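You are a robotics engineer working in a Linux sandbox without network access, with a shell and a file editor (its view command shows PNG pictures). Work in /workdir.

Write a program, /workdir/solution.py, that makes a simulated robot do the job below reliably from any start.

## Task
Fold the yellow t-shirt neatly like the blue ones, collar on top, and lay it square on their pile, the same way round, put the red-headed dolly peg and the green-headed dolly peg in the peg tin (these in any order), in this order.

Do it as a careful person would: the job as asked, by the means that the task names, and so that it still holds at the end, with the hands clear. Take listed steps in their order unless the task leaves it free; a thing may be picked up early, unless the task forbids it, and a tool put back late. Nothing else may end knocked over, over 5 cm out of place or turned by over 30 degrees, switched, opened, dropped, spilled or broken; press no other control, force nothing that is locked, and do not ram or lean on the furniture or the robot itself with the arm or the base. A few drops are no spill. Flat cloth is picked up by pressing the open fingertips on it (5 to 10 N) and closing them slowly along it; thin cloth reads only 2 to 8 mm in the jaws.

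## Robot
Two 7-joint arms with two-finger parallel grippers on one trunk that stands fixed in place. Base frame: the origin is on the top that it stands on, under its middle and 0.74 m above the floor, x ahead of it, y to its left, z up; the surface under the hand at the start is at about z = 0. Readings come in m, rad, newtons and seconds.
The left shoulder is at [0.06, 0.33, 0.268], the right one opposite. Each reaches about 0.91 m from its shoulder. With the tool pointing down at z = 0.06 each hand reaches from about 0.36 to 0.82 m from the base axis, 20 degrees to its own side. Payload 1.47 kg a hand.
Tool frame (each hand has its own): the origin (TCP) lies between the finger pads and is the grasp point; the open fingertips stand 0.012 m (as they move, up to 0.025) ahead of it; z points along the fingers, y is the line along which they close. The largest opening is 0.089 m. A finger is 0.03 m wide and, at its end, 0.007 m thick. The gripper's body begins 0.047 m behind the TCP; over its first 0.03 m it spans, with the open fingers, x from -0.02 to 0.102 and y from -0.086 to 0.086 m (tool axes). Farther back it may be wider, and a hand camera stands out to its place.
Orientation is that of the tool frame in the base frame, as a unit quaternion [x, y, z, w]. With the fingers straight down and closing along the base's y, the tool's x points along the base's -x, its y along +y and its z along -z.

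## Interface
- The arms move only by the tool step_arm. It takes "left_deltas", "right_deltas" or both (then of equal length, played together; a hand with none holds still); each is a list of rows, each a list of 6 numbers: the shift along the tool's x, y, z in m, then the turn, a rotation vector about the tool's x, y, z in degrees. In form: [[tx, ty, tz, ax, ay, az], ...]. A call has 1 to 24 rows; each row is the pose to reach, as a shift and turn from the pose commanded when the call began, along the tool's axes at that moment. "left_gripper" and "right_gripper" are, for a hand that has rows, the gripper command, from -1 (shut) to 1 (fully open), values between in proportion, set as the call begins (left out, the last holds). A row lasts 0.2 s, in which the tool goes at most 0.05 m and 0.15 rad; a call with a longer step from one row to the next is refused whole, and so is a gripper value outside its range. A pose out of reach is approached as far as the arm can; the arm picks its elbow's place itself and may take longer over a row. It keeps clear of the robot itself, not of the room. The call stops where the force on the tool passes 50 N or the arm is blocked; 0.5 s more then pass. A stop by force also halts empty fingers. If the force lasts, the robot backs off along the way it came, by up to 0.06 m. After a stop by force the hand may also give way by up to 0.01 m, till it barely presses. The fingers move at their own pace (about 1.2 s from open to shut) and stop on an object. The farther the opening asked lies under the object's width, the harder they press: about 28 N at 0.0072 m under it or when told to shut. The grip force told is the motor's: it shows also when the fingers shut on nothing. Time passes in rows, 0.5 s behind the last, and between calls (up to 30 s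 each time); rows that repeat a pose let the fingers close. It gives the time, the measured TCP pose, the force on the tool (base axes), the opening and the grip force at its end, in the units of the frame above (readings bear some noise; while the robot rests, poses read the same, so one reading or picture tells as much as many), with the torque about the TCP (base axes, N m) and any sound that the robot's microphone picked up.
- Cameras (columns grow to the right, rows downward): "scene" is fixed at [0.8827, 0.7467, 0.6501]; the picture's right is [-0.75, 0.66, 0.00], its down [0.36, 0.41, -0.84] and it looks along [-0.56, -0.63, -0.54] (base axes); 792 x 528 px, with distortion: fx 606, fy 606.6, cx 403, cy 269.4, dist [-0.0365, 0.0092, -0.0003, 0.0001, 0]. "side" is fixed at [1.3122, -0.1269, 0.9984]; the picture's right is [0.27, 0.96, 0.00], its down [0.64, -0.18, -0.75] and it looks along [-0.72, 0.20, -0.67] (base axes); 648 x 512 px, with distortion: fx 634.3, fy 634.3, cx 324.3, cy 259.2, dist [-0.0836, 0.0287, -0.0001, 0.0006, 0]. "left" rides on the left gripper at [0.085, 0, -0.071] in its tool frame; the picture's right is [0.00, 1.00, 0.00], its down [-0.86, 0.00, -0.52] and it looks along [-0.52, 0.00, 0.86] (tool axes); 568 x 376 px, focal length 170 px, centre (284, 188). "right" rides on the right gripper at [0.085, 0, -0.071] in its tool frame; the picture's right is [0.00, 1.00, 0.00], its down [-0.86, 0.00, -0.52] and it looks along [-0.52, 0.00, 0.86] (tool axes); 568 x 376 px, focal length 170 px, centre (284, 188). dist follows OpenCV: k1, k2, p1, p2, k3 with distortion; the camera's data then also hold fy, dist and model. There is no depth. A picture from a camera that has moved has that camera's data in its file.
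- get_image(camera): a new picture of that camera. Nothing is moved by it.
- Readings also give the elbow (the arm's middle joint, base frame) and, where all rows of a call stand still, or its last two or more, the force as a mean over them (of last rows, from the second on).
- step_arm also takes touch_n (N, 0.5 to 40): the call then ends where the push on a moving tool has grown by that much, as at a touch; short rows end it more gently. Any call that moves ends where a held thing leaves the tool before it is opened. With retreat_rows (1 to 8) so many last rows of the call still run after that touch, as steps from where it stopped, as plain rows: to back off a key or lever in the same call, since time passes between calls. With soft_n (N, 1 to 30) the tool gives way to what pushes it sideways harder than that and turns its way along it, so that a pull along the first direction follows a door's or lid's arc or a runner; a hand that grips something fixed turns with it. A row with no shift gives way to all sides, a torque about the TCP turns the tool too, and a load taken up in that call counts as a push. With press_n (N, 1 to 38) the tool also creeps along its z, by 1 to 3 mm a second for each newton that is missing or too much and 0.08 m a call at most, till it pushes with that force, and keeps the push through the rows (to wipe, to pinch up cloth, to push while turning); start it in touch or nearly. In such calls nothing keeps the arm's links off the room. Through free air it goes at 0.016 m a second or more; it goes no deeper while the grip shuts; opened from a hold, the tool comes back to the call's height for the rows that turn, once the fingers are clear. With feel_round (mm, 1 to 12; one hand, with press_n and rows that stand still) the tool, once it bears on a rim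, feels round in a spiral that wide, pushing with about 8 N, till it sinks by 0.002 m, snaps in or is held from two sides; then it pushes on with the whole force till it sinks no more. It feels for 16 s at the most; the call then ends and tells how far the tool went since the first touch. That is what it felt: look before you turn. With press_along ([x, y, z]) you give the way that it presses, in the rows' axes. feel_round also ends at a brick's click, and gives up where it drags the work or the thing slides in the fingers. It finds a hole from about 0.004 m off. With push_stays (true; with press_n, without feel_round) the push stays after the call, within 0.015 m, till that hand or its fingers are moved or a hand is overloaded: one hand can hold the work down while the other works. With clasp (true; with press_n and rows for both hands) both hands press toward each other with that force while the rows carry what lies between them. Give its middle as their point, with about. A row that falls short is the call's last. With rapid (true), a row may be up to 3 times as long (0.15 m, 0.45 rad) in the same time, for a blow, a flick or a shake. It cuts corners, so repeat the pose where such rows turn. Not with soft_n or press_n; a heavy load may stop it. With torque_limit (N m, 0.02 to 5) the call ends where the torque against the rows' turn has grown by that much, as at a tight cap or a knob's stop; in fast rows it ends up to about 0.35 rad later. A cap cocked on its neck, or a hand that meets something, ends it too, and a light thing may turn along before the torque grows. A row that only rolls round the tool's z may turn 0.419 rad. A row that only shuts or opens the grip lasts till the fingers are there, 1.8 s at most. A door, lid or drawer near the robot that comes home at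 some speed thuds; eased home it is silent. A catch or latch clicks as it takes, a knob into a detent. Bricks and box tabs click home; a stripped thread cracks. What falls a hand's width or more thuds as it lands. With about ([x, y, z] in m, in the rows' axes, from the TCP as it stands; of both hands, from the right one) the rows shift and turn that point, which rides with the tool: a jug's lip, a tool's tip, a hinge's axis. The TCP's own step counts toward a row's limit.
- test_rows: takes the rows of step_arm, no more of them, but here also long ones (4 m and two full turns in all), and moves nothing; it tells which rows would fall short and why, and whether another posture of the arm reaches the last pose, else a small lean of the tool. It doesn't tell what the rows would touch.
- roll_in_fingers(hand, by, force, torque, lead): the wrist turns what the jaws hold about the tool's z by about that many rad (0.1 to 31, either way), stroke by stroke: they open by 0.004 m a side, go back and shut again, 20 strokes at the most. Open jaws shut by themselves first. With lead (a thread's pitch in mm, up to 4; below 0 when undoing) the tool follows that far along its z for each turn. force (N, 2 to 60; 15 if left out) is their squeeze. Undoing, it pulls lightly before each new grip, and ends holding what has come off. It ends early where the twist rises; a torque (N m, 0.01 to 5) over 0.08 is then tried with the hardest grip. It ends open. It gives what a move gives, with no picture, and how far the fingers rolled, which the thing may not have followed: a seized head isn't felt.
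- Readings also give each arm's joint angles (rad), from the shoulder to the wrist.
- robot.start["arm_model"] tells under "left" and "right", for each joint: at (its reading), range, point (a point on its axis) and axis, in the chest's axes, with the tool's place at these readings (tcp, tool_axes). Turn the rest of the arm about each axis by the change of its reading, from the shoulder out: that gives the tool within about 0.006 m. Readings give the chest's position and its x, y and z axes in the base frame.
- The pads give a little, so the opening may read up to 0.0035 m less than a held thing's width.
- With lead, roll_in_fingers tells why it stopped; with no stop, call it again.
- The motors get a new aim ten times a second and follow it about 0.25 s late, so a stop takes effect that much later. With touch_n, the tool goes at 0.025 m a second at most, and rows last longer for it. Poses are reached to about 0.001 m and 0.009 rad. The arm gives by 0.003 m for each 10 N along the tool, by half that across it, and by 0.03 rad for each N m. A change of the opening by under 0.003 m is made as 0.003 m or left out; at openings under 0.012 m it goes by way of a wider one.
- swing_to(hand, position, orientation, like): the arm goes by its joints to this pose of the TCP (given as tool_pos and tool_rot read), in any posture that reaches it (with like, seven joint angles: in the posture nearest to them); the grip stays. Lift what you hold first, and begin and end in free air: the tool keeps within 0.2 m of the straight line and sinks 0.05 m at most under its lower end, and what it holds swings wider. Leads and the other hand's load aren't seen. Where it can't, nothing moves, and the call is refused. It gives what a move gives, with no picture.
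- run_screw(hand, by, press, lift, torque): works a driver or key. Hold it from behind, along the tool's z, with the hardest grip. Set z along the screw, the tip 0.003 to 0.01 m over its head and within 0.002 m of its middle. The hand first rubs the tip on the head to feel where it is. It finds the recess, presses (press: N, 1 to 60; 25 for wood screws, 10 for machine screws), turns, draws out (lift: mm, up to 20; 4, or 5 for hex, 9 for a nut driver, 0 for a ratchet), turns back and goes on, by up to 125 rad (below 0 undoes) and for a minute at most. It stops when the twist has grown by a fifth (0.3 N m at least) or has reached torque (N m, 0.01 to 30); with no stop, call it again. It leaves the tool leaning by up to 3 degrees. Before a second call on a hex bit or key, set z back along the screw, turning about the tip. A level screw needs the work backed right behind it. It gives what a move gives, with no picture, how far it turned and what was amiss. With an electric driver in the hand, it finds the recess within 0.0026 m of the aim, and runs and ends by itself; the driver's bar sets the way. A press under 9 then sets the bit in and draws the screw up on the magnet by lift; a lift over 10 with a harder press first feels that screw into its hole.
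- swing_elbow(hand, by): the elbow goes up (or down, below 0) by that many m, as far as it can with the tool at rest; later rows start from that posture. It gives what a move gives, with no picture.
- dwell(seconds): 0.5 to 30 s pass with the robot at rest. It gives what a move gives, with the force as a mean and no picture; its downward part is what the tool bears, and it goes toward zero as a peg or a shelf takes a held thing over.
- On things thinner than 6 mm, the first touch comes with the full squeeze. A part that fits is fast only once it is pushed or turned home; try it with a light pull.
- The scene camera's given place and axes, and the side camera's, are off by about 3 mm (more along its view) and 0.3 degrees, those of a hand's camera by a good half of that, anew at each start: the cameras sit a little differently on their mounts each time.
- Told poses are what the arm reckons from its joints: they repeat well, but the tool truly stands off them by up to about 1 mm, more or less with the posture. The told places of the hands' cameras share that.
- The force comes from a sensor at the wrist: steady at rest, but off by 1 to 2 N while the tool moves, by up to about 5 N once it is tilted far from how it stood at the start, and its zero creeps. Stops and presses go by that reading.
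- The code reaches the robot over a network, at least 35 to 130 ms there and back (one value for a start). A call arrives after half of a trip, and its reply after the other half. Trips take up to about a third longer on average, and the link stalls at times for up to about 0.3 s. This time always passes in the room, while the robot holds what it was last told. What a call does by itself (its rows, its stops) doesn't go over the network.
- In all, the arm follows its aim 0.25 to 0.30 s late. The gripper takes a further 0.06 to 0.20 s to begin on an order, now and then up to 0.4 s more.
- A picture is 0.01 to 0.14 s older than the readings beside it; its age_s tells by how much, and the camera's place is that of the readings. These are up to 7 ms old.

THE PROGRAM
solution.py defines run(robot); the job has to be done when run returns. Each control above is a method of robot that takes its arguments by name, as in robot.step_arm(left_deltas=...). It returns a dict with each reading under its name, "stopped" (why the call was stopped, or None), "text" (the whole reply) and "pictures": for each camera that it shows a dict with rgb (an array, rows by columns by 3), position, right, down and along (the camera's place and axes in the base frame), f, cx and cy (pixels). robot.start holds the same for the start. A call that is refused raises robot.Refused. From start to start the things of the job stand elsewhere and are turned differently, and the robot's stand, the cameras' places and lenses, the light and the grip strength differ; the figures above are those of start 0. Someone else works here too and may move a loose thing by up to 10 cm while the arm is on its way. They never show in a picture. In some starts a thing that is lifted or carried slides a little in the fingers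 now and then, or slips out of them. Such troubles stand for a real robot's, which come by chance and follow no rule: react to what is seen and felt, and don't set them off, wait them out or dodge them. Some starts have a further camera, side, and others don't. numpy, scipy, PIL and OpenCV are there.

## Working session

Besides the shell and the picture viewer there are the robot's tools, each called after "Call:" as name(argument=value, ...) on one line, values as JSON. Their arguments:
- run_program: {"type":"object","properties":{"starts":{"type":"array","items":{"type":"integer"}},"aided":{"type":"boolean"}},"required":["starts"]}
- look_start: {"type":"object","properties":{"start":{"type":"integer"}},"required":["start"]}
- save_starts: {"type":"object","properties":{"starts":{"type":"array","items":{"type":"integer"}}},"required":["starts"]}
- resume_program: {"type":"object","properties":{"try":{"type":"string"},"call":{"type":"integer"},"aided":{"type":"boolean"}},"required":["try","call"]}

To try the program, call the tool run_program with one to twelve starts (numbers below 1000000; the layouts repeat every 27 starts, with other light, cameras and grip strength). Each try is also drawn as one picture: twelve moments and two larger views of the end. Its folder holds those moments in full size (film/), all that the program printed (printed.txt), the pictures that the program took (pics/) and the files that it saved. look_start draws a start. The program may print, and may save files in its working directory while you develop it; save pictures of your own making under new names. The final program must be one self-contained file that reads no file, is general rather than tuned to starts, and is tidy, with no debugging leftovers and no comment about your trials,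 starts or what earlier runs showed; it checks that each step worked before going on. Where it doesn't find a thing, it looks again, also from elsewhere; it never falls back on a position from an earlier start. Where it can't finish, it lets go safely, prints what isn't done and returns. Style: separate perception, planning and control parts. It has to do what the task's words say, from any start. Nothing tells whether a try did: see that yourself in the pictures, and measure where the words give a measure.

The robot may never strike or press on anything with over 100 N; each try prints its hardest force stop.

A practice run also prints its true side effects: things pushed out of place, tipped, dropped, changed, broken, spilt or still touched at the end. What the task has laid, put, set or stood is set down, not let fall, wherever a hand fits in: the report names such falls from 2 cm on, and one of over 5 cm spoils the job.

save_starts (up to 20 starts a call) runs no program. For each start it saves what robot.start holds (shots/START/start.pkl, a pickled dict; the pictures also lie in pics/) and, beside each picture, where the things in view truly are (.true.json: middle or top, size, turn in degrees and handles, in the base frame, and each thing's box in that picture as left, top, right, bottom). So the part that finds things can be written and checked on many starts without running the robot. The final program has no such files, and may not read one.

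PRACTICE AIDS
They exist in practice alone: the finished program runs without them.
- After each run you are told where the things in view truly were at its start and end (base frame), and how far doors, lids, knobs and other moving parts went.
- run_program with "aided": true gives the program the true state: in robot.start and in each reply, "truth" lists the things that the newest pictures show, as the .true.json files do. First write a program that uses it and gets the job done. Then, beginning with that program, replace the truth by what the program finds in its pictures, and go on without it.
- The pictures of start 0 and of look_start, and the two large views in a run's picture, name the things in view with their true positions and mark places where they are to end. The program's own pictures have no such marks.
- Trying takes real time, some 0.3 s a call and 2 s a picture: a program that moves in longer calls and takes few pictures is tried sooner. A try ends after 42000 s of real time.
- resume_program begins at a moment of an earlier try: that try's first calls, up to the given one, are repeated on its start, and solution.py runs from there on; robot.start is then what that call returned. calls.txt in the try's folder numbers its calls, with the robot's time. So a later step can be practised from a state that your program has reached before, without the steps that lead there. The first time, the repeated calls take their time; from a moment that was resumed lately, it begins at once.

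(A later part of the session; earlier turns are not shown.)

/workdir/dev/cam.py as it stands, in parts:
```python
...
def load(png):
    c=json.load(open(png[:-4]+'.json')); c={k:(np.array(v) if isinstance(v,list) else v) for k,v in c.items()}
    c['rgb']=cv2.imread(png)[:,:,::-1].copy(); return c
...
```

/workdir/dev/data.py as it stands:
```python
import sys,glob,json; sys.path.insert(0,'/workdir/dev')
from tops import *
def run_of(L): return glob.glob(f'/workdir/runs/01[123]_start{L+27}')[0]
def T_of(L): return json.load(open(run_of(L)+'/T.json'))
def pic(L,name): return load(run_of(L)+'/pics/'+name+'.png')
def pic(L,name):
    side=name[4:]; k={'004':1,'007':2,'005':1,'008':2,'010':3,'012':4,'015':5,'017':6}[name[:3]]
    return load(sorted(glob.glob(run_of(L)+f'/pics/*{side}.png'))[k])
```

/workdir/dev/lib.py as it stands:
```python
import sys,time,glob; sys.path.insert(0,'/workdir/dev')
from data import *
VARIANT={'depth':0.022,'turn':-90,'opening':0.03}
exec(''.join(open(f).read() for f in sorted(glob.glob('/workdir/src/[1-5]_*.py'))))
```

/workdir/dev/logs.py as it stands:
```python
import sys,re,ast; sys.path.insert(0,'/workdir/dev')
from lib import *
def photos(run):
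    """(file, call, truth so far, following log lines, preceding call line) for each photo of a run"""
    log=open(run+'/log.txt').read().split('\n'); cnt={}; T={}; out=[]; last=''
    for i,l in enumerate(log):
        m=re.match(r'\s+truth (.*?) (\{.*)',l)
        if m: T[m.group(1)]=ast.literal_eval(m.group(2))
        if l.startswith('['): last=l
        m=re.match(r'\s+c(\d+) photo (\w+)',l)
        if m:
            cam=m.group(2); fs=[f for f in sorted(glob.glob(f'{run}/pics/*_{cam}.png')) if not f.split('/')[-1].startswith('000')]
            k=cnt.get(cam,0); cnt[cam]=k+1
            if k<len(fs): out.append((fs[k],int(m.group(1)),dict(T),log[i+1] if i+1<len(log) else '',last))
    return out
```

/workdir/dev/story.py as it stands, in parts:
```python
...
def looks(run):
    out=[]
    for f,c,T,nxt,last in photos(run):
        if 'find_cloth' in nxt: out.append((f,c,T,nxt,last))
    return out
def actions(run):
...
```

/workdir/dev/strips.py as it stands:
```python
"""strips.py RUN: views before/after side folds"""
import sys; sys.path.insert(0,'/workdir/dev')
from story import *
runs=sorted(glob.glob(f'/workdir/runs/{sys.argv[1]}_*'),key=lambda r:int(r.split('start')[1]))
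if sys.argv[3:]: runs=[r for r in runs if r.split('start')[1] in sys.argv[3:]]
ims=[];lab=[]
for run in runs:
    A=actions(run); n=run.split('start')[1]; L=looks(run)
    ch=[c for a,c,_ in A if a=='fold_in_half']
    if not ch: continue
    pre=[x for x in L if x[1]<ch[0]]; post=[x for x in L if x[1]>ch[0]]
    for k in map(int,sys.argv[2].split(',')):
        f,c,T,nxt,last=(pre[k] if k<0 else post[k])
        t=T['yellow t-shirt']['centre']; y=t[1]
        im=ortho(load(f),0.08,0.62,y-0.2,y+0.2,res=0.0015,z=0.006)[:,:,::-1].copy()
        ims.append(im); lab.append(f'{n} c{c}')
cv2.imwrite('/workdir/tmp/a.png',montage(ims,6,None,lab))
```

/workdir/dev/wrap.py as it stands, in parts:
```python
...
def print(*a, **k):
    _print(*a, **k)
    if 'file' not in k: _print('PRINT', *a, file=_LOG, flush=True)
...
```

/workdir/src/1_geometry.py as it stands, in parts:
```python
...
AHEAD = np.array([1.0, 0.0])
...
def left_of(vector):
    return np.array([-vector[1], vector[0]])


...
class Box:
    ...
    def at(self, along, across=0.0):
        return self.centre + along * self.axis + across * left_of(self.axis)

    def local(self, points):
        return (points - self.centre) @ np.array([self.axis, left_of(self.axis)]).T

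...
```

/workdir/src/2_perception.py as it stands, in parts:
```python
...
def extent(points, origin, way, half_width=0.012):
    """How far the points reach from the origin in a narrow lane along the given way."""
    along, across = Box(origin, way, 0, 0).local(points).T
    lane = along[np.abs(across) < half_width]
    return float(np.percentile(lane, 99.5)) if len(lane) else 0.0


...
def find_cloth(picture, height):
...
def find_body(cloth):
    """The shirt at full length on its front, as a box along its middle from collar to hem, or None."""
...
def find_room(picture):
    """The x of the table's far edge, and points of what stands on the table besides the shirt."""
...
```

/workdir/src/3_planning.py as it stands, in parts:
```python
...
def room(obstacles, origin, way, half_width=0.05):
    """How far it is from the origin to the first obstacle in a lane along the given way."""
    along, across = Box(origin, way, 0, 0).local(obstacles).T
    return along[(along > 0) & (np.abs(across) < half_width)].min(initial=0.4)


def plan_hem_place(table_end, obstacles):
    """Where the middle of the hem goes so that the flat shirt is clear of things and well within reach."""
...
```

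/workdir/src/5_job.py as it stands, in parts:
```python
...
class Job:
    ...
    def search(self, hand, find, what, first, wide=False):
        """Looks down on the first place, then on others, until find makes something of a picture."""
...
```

```bash
cd /workdir && ls runs/017_start54/pics | tr '\n' ' '; ls runs/017_start54/film; cat runs/017_start54/pics/*0_right.json | head -c 900; echo; for s in 54 56 57 58 61 64 67 70 72 75 77 78; do echo == $s; grep -h "TEXT" runs/017_start$s/log.txt | cut -c1-200 | head -6; done
```

```text
000_left.json 000_left.png 000_right.json 000_right.png 000_scene.json 000_scene.png 000_side.json 000_side.png 004_left.json 004_left.png 005_right.json 005_right.png 007_left.json 007_left.png 008_left.json 008_left.png 010_right.json 010_right.png 017_side.json 017_side.png 020_side.json 020_side.png 022_side.json 022_side.png 026_right.json 026_right.png 033_side.json 033_side.png 035_side.json 035_side.png 038_side.json 038_side.png 041_right.json 041_right.png 048_side.json 048_side.png 052_right.json 052_right.png 059_side.json 059_side.png 063_right.json 063_right.png 070_side.json 070_side.png 074_right.json 074_right.png 084_right.json 084_right.png 086_left.json 086_left.png 095_side.json 095_side.png 102_side.json 102_side.png 108_left.json 108_left.png 110_left.json 110_left.png 111_left.json 111_left.png 115_left.json 115_left.png 116_left.json 116_left.png 118_left.json 118_left.png 120_left.json 120_left.png 122_left.json 122_left.png 124_left.json 124_left.png 128_left.json 128_left.png 129_left.json 129_left.png 131_left.json 131_left.png 138_left.json 138_left.png 143_left.json 143_left.png 144_left.json 144_left.png 146_left.json 146_left.png 148_left.json 148_left.png 150_left.json 150_left.png 152_left.json 152_left.png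 156_left.json 156_left.png 157_left.json 157_left.png 159_left.json 159_left.png 161_left.json 161_left.png 163_left.json 163_left.png 165_left.json 165_left.png 169_left.json 169_left.png 170_left.json 170_left.png 172_left.json 172_left.png 174_left.json 174_left.png 176_left.json 176_left.png 178_left.json 178_left.png 182_left.json 182_left.png 183_left.json 183_left.png 185_left.json 185_left.png 187_left.json 187_left.png 189_left.json 189_left.png 191_left.json 191_left.png 00_0s.png
01_21s.png
02_41s.png
03_53s.png
04_72s.png
05_89s.png
06_108s.png
07_129s.png
08_154s.png
09_172s.png
10_203s.png
11_238s.png
{"position": [0.3747, -0.0564, 0.4218], "right": [0.0014, 1.0, -0.0017], "down": [0.8566, -0.0003, 0.5161], "along": [0.5161, -0.0023, -0.8566], "f": 170.3, "cx": 284.0, "cy": 188.0, "age_s": 0.098}{"position": [0.3274, -0.1293, 0.371], "right": [-0.0017, -1.0, 0.0052], "down": [-0.9886, 0.0025, 0.1504], "along": [-0.1505, -0.005, -0.9886], "f": 170.3, "cx": 284.0, "cy": 188.0, "age_s": 0.107}
== 54
     TEXT right hand out of reach, approached as far as the arm can: row 8 (row 8: joint 1 at its end (1 is at the shoulder); short by 0.029 m and 0.0 rad)
     TEXT right hand out of reach, approached as far as the arm can: row 1 (row 1: joint 1 at its end (1 is at the shoulder); short by 0.027 m and 0.0 rad)
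     TEXT right hand out of reach, approached as far as the arm can: row 1 (row 1: joint 1 at its end (1 is at the shoulder); short by 0.026 m and 0.035 rad)
     TEXT right hand out of reach, approached as far as the arm can: row 1 (row 1: joint 1 at its end (1 is at the shoulder); short by 0.025 m and 0.035 rad)
== 56
== 57
== 58
== 61
== 64
== 67
== 70
     TEXT right hand out of reach, approached as far as the arm can: row 7 (row 7: joint 1 at its end (1 is at the shoulder); short by 0.016 m and 0.0 rad)
     TEXT right hand out of reach, approached as far as the arm can: row 1 (row 1: joint 1 at its end (1 is at the shoulder); short by 0.024 m and 0.0 rad)
== 72
== 75
== 77
== 78
```

View /workdir/runs/017_start54/film.png

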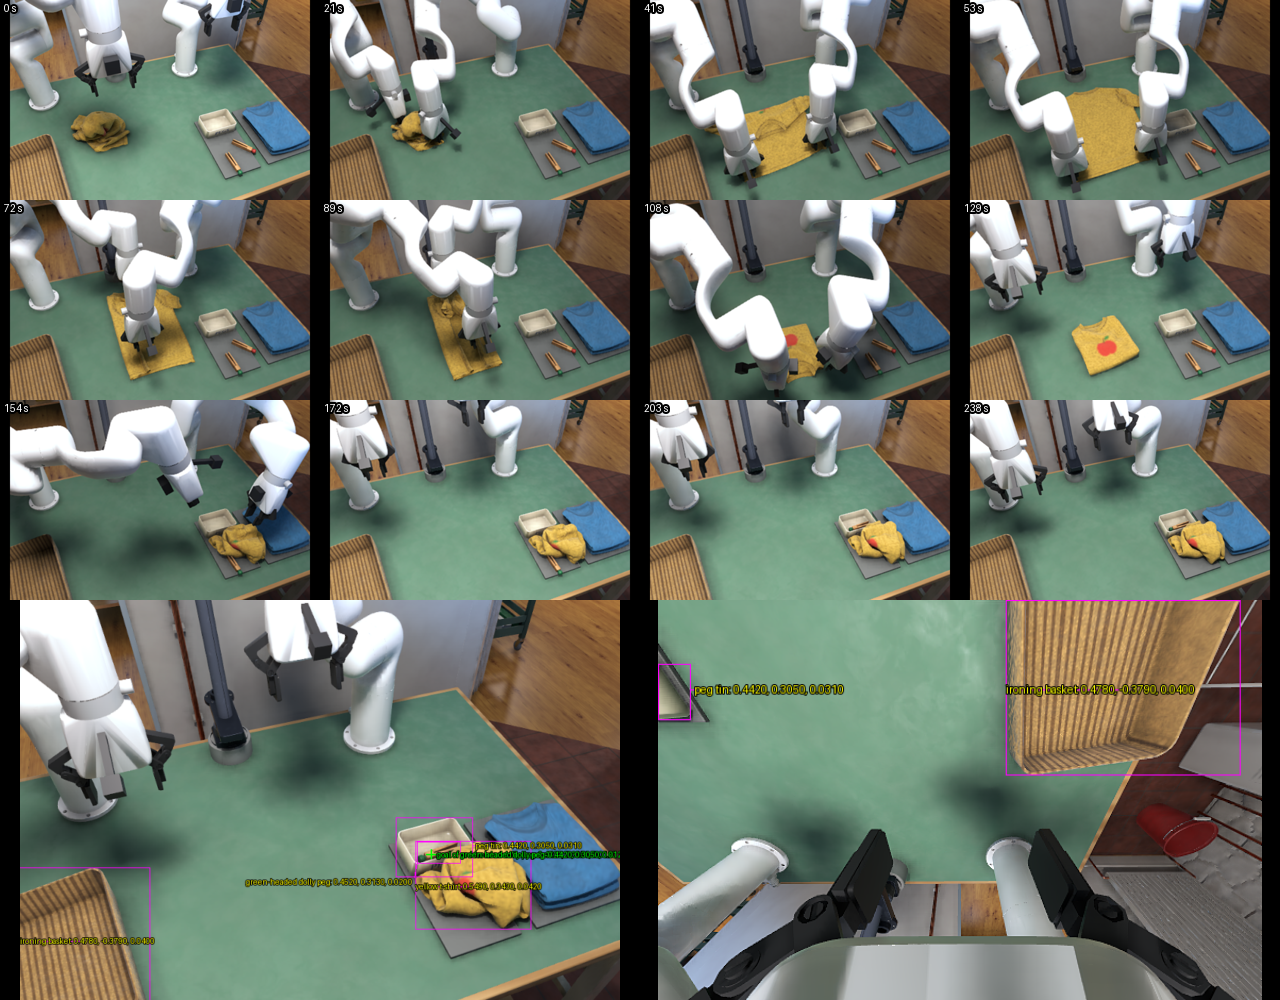

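```bash
cd /workdir && python3 dev/strips.py 017 -3,-2,-1 54 56 57 58 61 64 && cp tmp/a.png tmp/b.png && python3 dev/strips.py 017 -3,-2,-1 67 70 72 75 77 78
```

```text
(no output)
```

View /workdir/tmp/b.png

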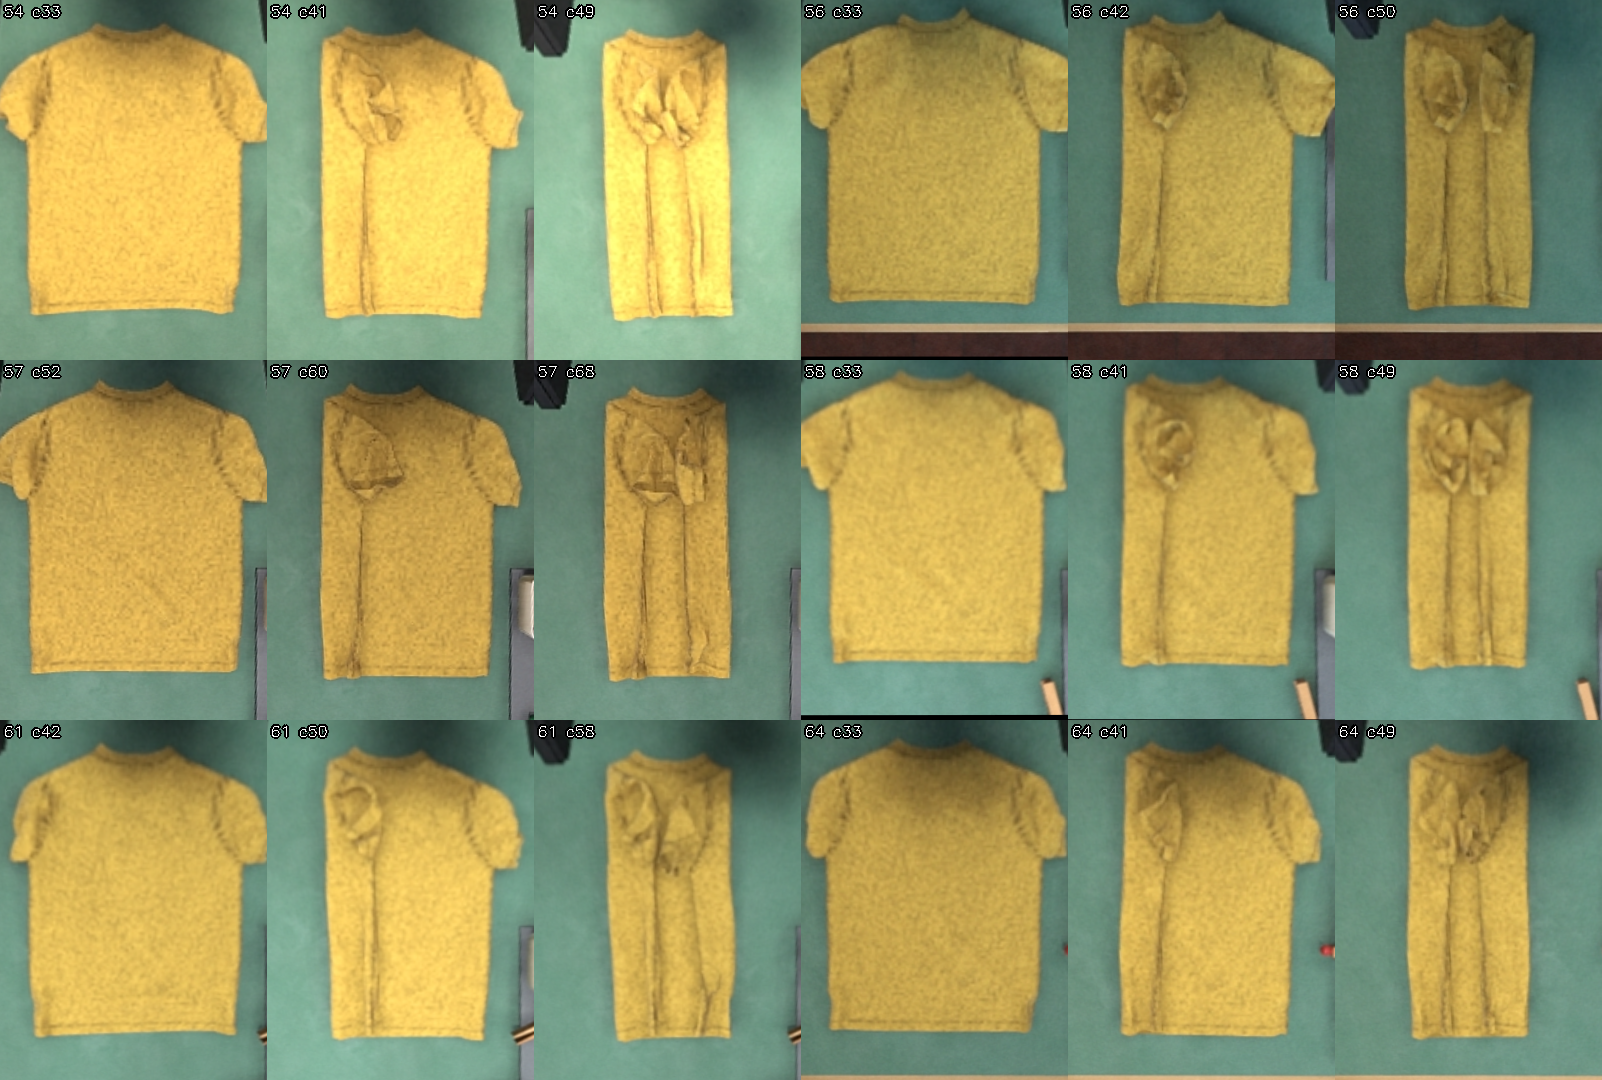

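View /workdir/tmp/a.png

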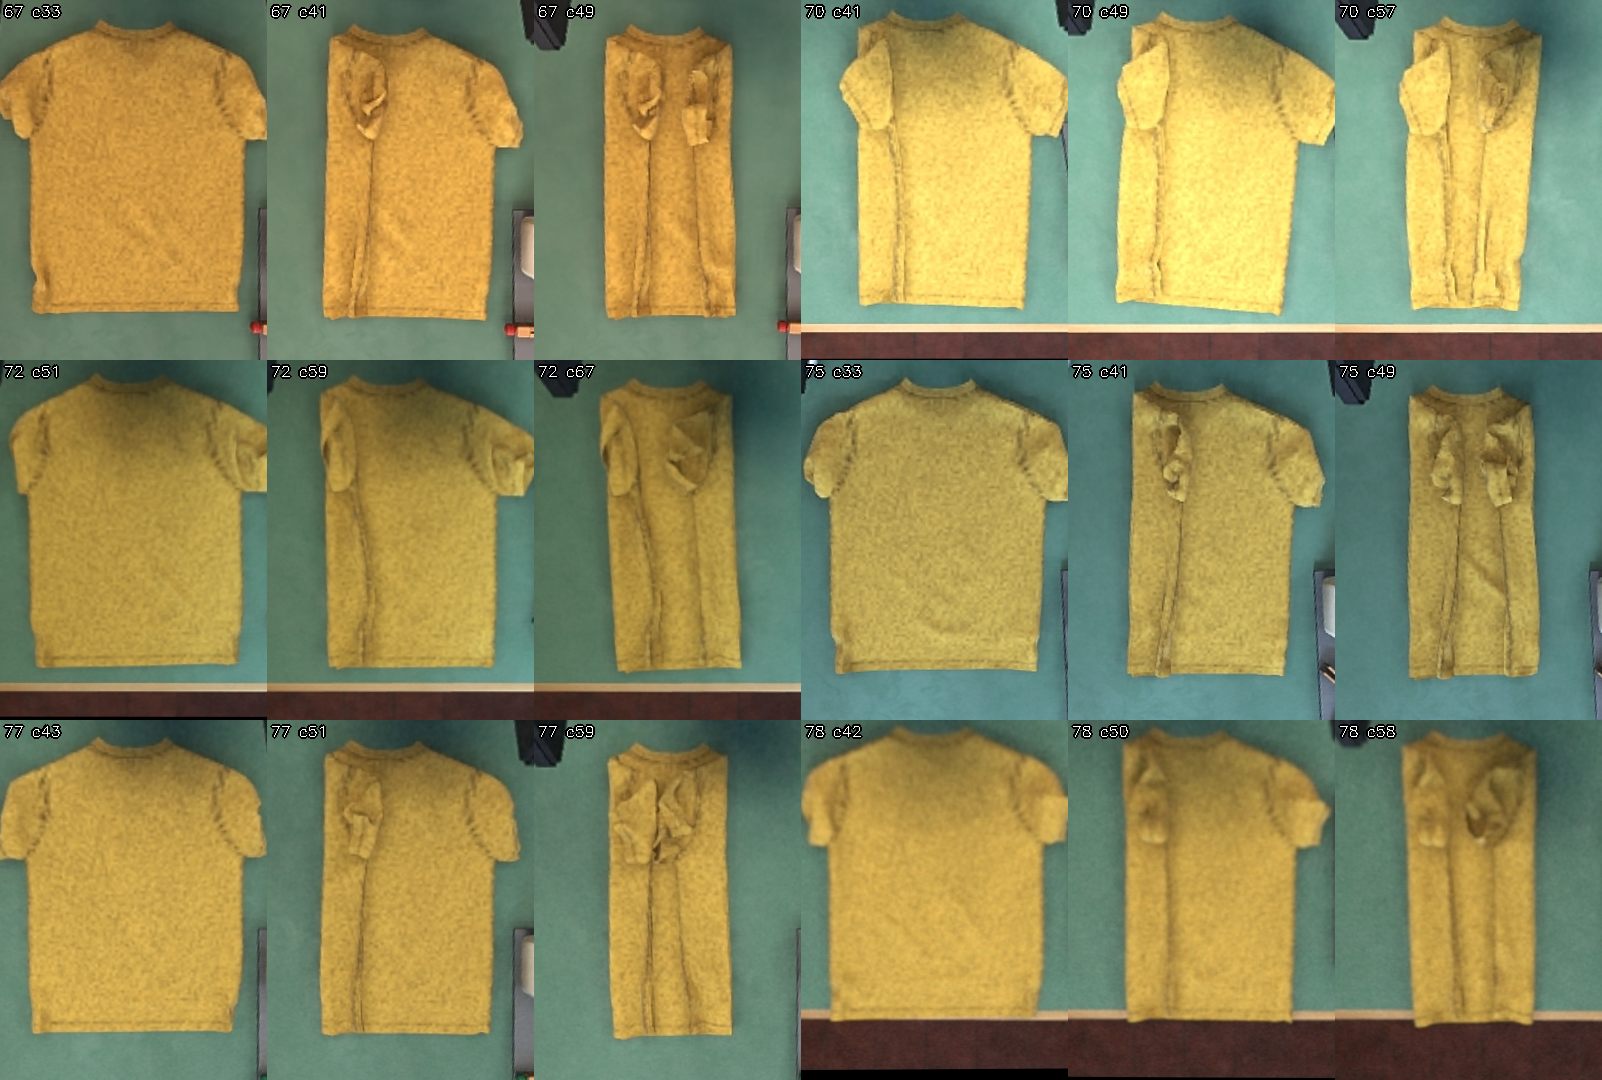

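```bash
cd /workdir && cat > dev/sidegrips.py <<'E'
import sys; sys.path.insert(0,'/workdir/dev')
from story import *
runs=sorted(glob.glob(f'/workdir/runs/{sys.argv[1]}_*'),key=lambda r:int(r.split('start')[1]))
for run in runs:
    A=actions(run); n=run.split('start')[1]; L=looks(run); P=photos(run)
    end,obs=find_room(load([p for p in P if p[0].endswith('right.png')][0][0]))
    log=open(run+'/log.txt').read().split('\n')
    for k,c in enumerate([c for a,c,_ in A if a=='fold']):
        f=[x for x in L if x[1]<c][-1][0]; cl=find_cloth(load(f),0.005); b=find_body(cl)
        line=[l for l in log if re.search(r' c(%d|%d) |c(%d|%d)\]'%(c+2,c+3,c+2,c+3),l) and 'pinch/stay' in l][0]
        v=[np.array(s.split(),float) for s in re.findall(r'[lr]:\[([^\]]*)\]',line)]; w=re.findall(r' w([\d.]+)',line)
        loc=b.local(np.array(v)[:,:2]); side=int(np.sign(loc[0,1])); out=side*left_of(b.axis)
        s=f'{n} side {side:2d} yc {b.centre[1]:.3f} '
        for q,ww in sorted(zip(loc.tolist(),w)):
            m=b.at(q[0]); s+=f'| x {m[0]:.3f} ext {extent(cl.points,m,out):.3f} grip {abs(q[1]):.3f} room {room(obs,m,out):.3f} w{ww} '
        print(s)
E
python3 dev/sidegrips.py 017; python3 - <<'E'
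import sys; sys.path.insert(0,'/workdir/dev')
from lib import *
for L in range(27):
    T=T_of(L); b=T['ironing basket']; p=[v for k,v in T.items() if 'board' in k]
    end,obs=find_room(pic(L,'004_right')); h=plan_hem_place(end,obs)
    print(L,b['centre'][:2],b['size'],b['yaw'],'end %.3f'%end,h.round(3),'room sleeve R %.3f L %.3f hem R %.3f L %.3f'%tuple(room(obs,h-[d,0],s*left_of(AHEAD)) for d in (0.335,0.038) for s in (-1,1)))
E
```

```text
54 side -1 yc 0.025 | x 0.223 ext 0.198 grip 0.184 room 0.400 w3.2 | x 0.502 ext 0.158 grip 0.148 room 0.292 w5.2 
54 side  1 yc 0.019 | x 0.229 ext 0.190 grip 0.178 room 0.400 w4.0 | x 0.512 ext 0.152 grip 0.140 room 0.222 w2.3 
56 side -1 yc -0.020 | x 0.210 ext 0.210 grip 0.198 room 0.283 w2.5 | x 0.493 ext 0.154 grip 0.142 room 0.279 w3.1 
56 side  1 yc -0.027 | x 0.208 ext 0.234 grip 0.176 room 0.217 w3.7 | x 0.494 ext 0.160 grip 0.150 room 0.222 w2.8 
57 side -1 yc -0.047 | x 0.220 ext 0.215 grip 0.205 room 0.400 w2.7 | x 0.505 ext 0.153 grip 0.141 room 0.335 w3.2 
57 side  1 yc -0.051 | x 0.223 ext 0.187 grip 0.177 room 0.400 w2.4 | x 0.515 ext 0.153 grip 0.142 room 0.193 w2.7 
58 side -1 yc -0.068 | x 0.211 ext 0.210 grip 0.198 room 0.400 w2.4 | x 0.490 ext 0.153 grip 0.142 room 0.301 w4.4 
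58 side  1 yc -0.076 | x 0.210 ext 0.190 grip 0.178 room 0.400 w2.7 | x 0.495 ext 0.160 grip 0.150 room 0.209 w4.1 
61 side -1 yc -0.053 | x 0.227 ext 0.181 grip 0.169 room 0.400 w3.5 | x 0.507 ext 0.159 grip 0.148 room 0.317 w3.8 
61 side  1 yc -0.059 | x 0.229 ext 0.189 grip 0.180 room 0.400 w2.8 | x 0.515 ext 0.143 grip 0.132 room 0.191 w2.4 
64 side -1 yc 0.009 | x 0.215 ext 0.183 grip 0.169 room 0.275 w4.0 | x 0.506 ext 0.151 grip 0.139 room 0.259 w4.0 
64 side  1 yc 0.005 | x 0.224 ext 0.192 grip 0.177 room 0.400 w3.6 | x 0.512 ext 0.153 grip 0.143 room 0.239 w4.0 
67 side -1 yc -0.048 | x 0.223 ext 0.204 grip 0.190 room 0.400 w3.2 | x 0.507 ext 0.149 grip 0.138 room 0.347 w3.7 
67 side  1 yc -0.049 | x 0.226 ext 0.185 grip 0.174 room 0.400 w2.3 | x 0.517 ext 0.153 grip 0.143 room 0.185 w2.3 
70 side -1 yc 0.045 | x 0.200 ext 0.221 grip 0.156 room 0.247 w3.3 | x 0.492 ext 0.155 grip 0.145 room 0.285 w3.5 
70 side -1 yc 0.037 | x 0.206 ext 0.121 grip 0.109 room 0.243 w3.5 | x 0.496 ext 0.085 grip 0.075 room 0.270 w4.4 
70 side  1 yc 0.024 | x 0.210 ext 0.232 grip 0.189 room 0.229 w2.9 | x 0.499 ext 0.162 grip 0.153 room 0.266 w2.9 
72 side -1 yc -0.058 | x 0.211 ext 0.177 grip 0.139 room 0.229 w4.3 | x 0.498 ext 0.148 grip 0.137 room 0.267 w4.3 
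72 side  1 yc -0.064 | x 0.212 ext 0.237 grip 0.193 room 0.233 w4.1 | x 0.502 ext 0.156 grip 0.148 room 0.222 w2.4 
75 side -1 yc -0.087 | x 0.220 ext 0.193 grip 0.175 room 0.400 w4.4 | x 0.500 ext 0.149 grip 0.138 room 0.313 w3.5 
75 side  1 yc -0.091 | x 0.220 ext 0.193 grip 0.181 room 0.400 w2.0 | x 0.511 ext 0.149 grip 0.139 room 0.201 w2.4 
77 side -1 yc -0.052 | x 0.216 ext 0.193 grip 0.177 room 0.400 w3.1 | x 0.506 ext 0.152 grip 0.140 room 0.310 w3.7 
77 side  1 yc -0.057 | x 0.219 ext 0.190 grip 0.178 room 0.400 w4.0 | x 0.510 ext 0.157 grip 0.146 room 0.201 w2.5 
78 side -1 yc -0.019 | x 0.200 ext 0.194 grip 0.150 room 0.240 w4.8 | x 0.486 ext 0.157 grip 0.147 room 0.282 w5.9 
78 side  1 yc -0.023 | x 0.203 ext 0.202 grip 0.186 room 0.226 w5.9 | x 0.490 ext 0.155 grip 0.145 room 0.229 w2.4 Traceback (most recent call last):
  File "<stdin>", line 4, in <module>
KeyError: 'ironing basket'
```

```bash
cd /workdir && python3 dev/finals.py 017 >/dev/null; for s in 56 57 58 61 64 67 72 75 77 78; do echo == $s; grep "find_cloth" runs/017_start$s/log.txt | grep "packet (" | sed 's/.*packet//' | tr '\n' ' '; echo; grep "truth yellow" runs/017_start$s/log.txt | tail -1 | cut -c1-420; grep "find_pile" runs/017_start$s/log.txt | tail -1; done
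```

```text
== 56
 (0.461 -0.025 a-178 L0.220 W0.193) cpu 0.09  (0.422 -0.018 a-8 L0.220 W0.194) cpu 0.07  (0.384 0.452 a-1 L0.184 W0.192) cpu 0.09  (0.388 0.453 a0 L0.179 W0.187) cpu 0.09 
     truth yellow t-shirt {'centre': [0.385, 0.451, 0.064], 'corners': [[0.304, 0.543, 0.071], [0.292, 0.363, 0.047], [0.487, 0.362, 0.067], [0.481, 0.544, 0.061]], 'own_corners': [[0.318, 0.425, 0.065], [0.314, 0.484, 0.064], [0.369, 0.46, 0.065], [0.364, 0.411, 0.064]], 'neck': [0.325, 0.455, 0.051], 'lies_open': 0.25, 'top_z': 0.093}
       find_pile  (0.390 0.456 a-2 L0.228 W0.186) cpu 0.09
== 57
 (0.467 -0.054 a-177 L0.209 W0.188) cpu 0.06  (0.420 -0.049 a-2 L0.209 W0.190) cpu 0.09  (0.519 0.418 a4 L0.203 W0.194) cpu 0.09 
     truth yellow t-shirt {'centre': [0.528, 0.411, 0.063], 'corners': [[0.422, 0.493, 0.061], [0.429, 0.318, 0.068], [0.628, 0.331, 0.065], [0.616, 0.514, 0.063]], 'own_corners': [[0.449, 0.38, 0.06], [0.438, 0.439, 0.06], [0.53, 0.413, 0.065], [0.54, 0.358, 0.059]], 'neck': [0.436, 0.399, 0.052], 'lies_open': 0.27, 'top_z': 0.088}
       find_pile  (0.517 0.415 a3 L0.226 W0.187) cpu 0.08
== 58
 (0.452 -0.074 a-179 L0.210 W0.185) cpu 0.06  (0.416 -0.070 a7 L0.208 W0.187) cpu 0.08  (0.520 0.412 a-1 L0.200 W0.186) cpu 0.07 
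     truth yellow t-shirt {'centre': [0.525, 0.408, 0.063], 'corners': [[0.422, 0.494, 0.053], [0.419, 0.322, 0.048], [0.618, 0.317, 0.066], [0.624, 0.499, 0.058]], 'own_corners': [[0.443, 0.392, 0.068], [0.446, 0.434, 0.061], [0.526, 0.431, 0.064], [0.514, 0.355, 0.064]], 'neck': [0.433, 0.408, 0.051], 'lies_open': 0.27, 'top_z': 0.083}
       find_pile  (0.518 0.414 a2 L0.225 W0.186) cpu 0.07
== 61
 (0.477 -0.051 a-178 L0.214 W0.192) cpu 0.08  (0.417 -0.056 a10 L0.213 W0.193) cpu 0.09  (0.568 0.401 a4 L0.206 W0.201) cpu 0.08 
     truth yellow t-shirt {'centre': [0.573, 0.4, 0.063], 'corners': [[0.458, 0.476, 0.064], [0.477, 0.303, 0.061], [0.676, 0.313, 0.06], [0.659, 0.506, 0.07]], 'own_corners': [[0.508, 0.345, 0.062], [0.509, 0.403, 0.062], [0.561, 0.432, 0.066], [0.587, 0.34, 0.062]], 'neck': [0.492, 0.397, 0.051], 'lies_open': 0.28, 'top_z': 0.085}
       find_pile  (0.565 0.406 a5 L0.229 W0.189) cpu 0.09
== 64
 (0.461 -0.003 a-175 L0.208 W0.181) cpu 0.08  (0.418 0.006 a-4 L0.208 W0.184) cpu 0.08  (0.434 0.519 a4 L0.201 W0.181) cpu 0.09 
     truth yellow t-shirt {'centre': [0.442, 0.514, 0.064], 'corners': [[0.333, 0.595, 0.047], [0.34, 0.429, 0.052], [0.54, 0.433, 0.058], [0.529, 0.611, 0.067]], 'own_corners': [[0.365, 0.483, 0.061], [0.358, 0.537, 0.057], [0.433, 0.548, 0.06], [0.471, 0.444, 0.064]], 'neck': [0.342, 0.507, 0.051], 'lies_open': 0.26, 'top_z': 0.088}
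       find_pile  (0.433 0.515 a-1 L0.224 W0.183) cpu 0.08
== 67
 (0.470 -0.037 a-179 L0.216 W0.198) cpu 0.07  (0.419 -0.048 a9 L0.213 W0.200) cpu 0.08  (0.523 0.408 a2 L0.207 W0.201) cpu 0.07 
     truth yellow t-shirt {'centre': [0.524, 0.407, 0.063], 'corners': [[0.421, 0.497, 0.072], [0.423, 0.315, 0.057], [0.622, 0.314, 0.074], [0.618, 0.503, 0.073]], 'own_corners': [[0.449, 0.345, 0.057], [0.451, 0.437, 0.059], [0.507, 0.435, 0.066], [0.534, 0.338, 0.059]], 'neck': [0.435, 0.406, 0.051], 'lies_open': 0.29, 'top_z': 0.092}
       find_pile  (0.520 0.412 a2 L0.229 W0.186) cpu 0.07
== 72
 (0.477 -0.051 a-175 L0.229 W0.211) cpu 0.09  (0.421 -0.045 a-3 L0.225 W0.215) cpu 0.05  (0.362 0.460 a2 L0.178 W0.207) cpu 0.07  (0.368 0.459 a3 L0.175 W0.204) cpu 0.09 
     truth yellow t-shirt {'centre': [0.365, 0.46, 0.063], 'corners': [[0.259, 0.549, 0.068], [0.278, 0.355, 0.052], [0.477, 0.384, 0.065], [0.447, 0.556, 0.059]], 'own_corners': [[0.305, 0.409, 0.073], [0.298, 0.478, 0.074], [0.334, 0.574, 0.038], [0.376, 0.365, 0.061]], 'neck': [0.291, 0.46, 0.051], 'lies_open': 0.27, 'top_z': 0.094}
       find_pile  (0.369 0.462 a3 L0.231 W0.190) cpu 0.07
== 75
 (0.456 -0.071 a-180 L0.213 W0.196) cpu 0.08  (0.414 -0.084 a6 L0.213 W0.197) cpu 0.08  (0.523 0.414 a5 L0.209 W0.199) cpu 0.09 
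     truth yellow t-shirt {'centre': [0.528, 0.411, 0.063], 'corners': [[0.414, 0.485, 0.064], [0.425, 0.314, 0.059], [0.631, 0.33, 0.071], [0.617, 0.519, 0.065]], 'own_corners': [[0.45, 0.353, 0.058], [0.457, 0.419, 0.059], [0.527, 0.44, 0.062], [0.532, 0.348, 0.059]], 'neck': [0.441, 0.411, 0.052], 'lies_open': 0.29, 'top_z': 0.084}
       find_pile  (0.520 0.414 a2 L0.229 W0.187) cpu 0.05
== 77
 (0.458 -0.052 a-179 L0.214 W0.185) cpu 0.07  (0.423 -0.051 a8 L0.212 W0.185) cpu 0.09  (0.519 0.417 a8 L0.200 W0.186) cpu 0.08  (0.517 0.410 a10 L0.200 W0.186) cpu 0.09 
     truth yellow t-shirt {'centre': [0.524, 0.412, 0.064], 'corners': [[0.41, 0.479, 0.056], [0.421, 0.318, 0.048], [0.633, 0.345, 0.064], [0.586, 0.521, 0.079]], 'own_corners': [[0.456, 0.372, 0.06], [0.447, 0.425, 0.055], [0.5, 0.49, 0.057], [0.536, 0.371, 0.062]], 'neck': [0.422, 0.395, 0.051], 'lies_open': 0.26, 'top_z': 0.096}
       find_pile  (0.518 0.412 a2 L0.225 W0.186) cpu 0.11
== 78
 (0.443 -0.013 a-178 L0.214 W0.205) cpu 0.07  (0.373 -0.021 a10 L0.218 W0.207) cpu 0.05  (0.326 0.501 a6 L0.203 W0.205) cpu 0.09 
     truth yellow t-shirt {'centre': [0.331, 0.5, 0.063], 'corners': [[0.212, 0.583, 0.053], [0.25, 0.392, 0.054], [0.431, 0.416, 0.055], [0.418, 0.601, 0.068]], 'own_corners': [[0.262, 0.469, 0.062], [0.26, 0.514, 0.06], [0.312, 0.552, 0.067], [0.356, 0.397, 0.042]], 'neck': [0.242, 0.505, 0.051], 'lies_open': 0.29, 'top_z': 0.091}
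       find_pile  (0.328 0.504 a4 L0.227 W0.187) cpu 0.06
```

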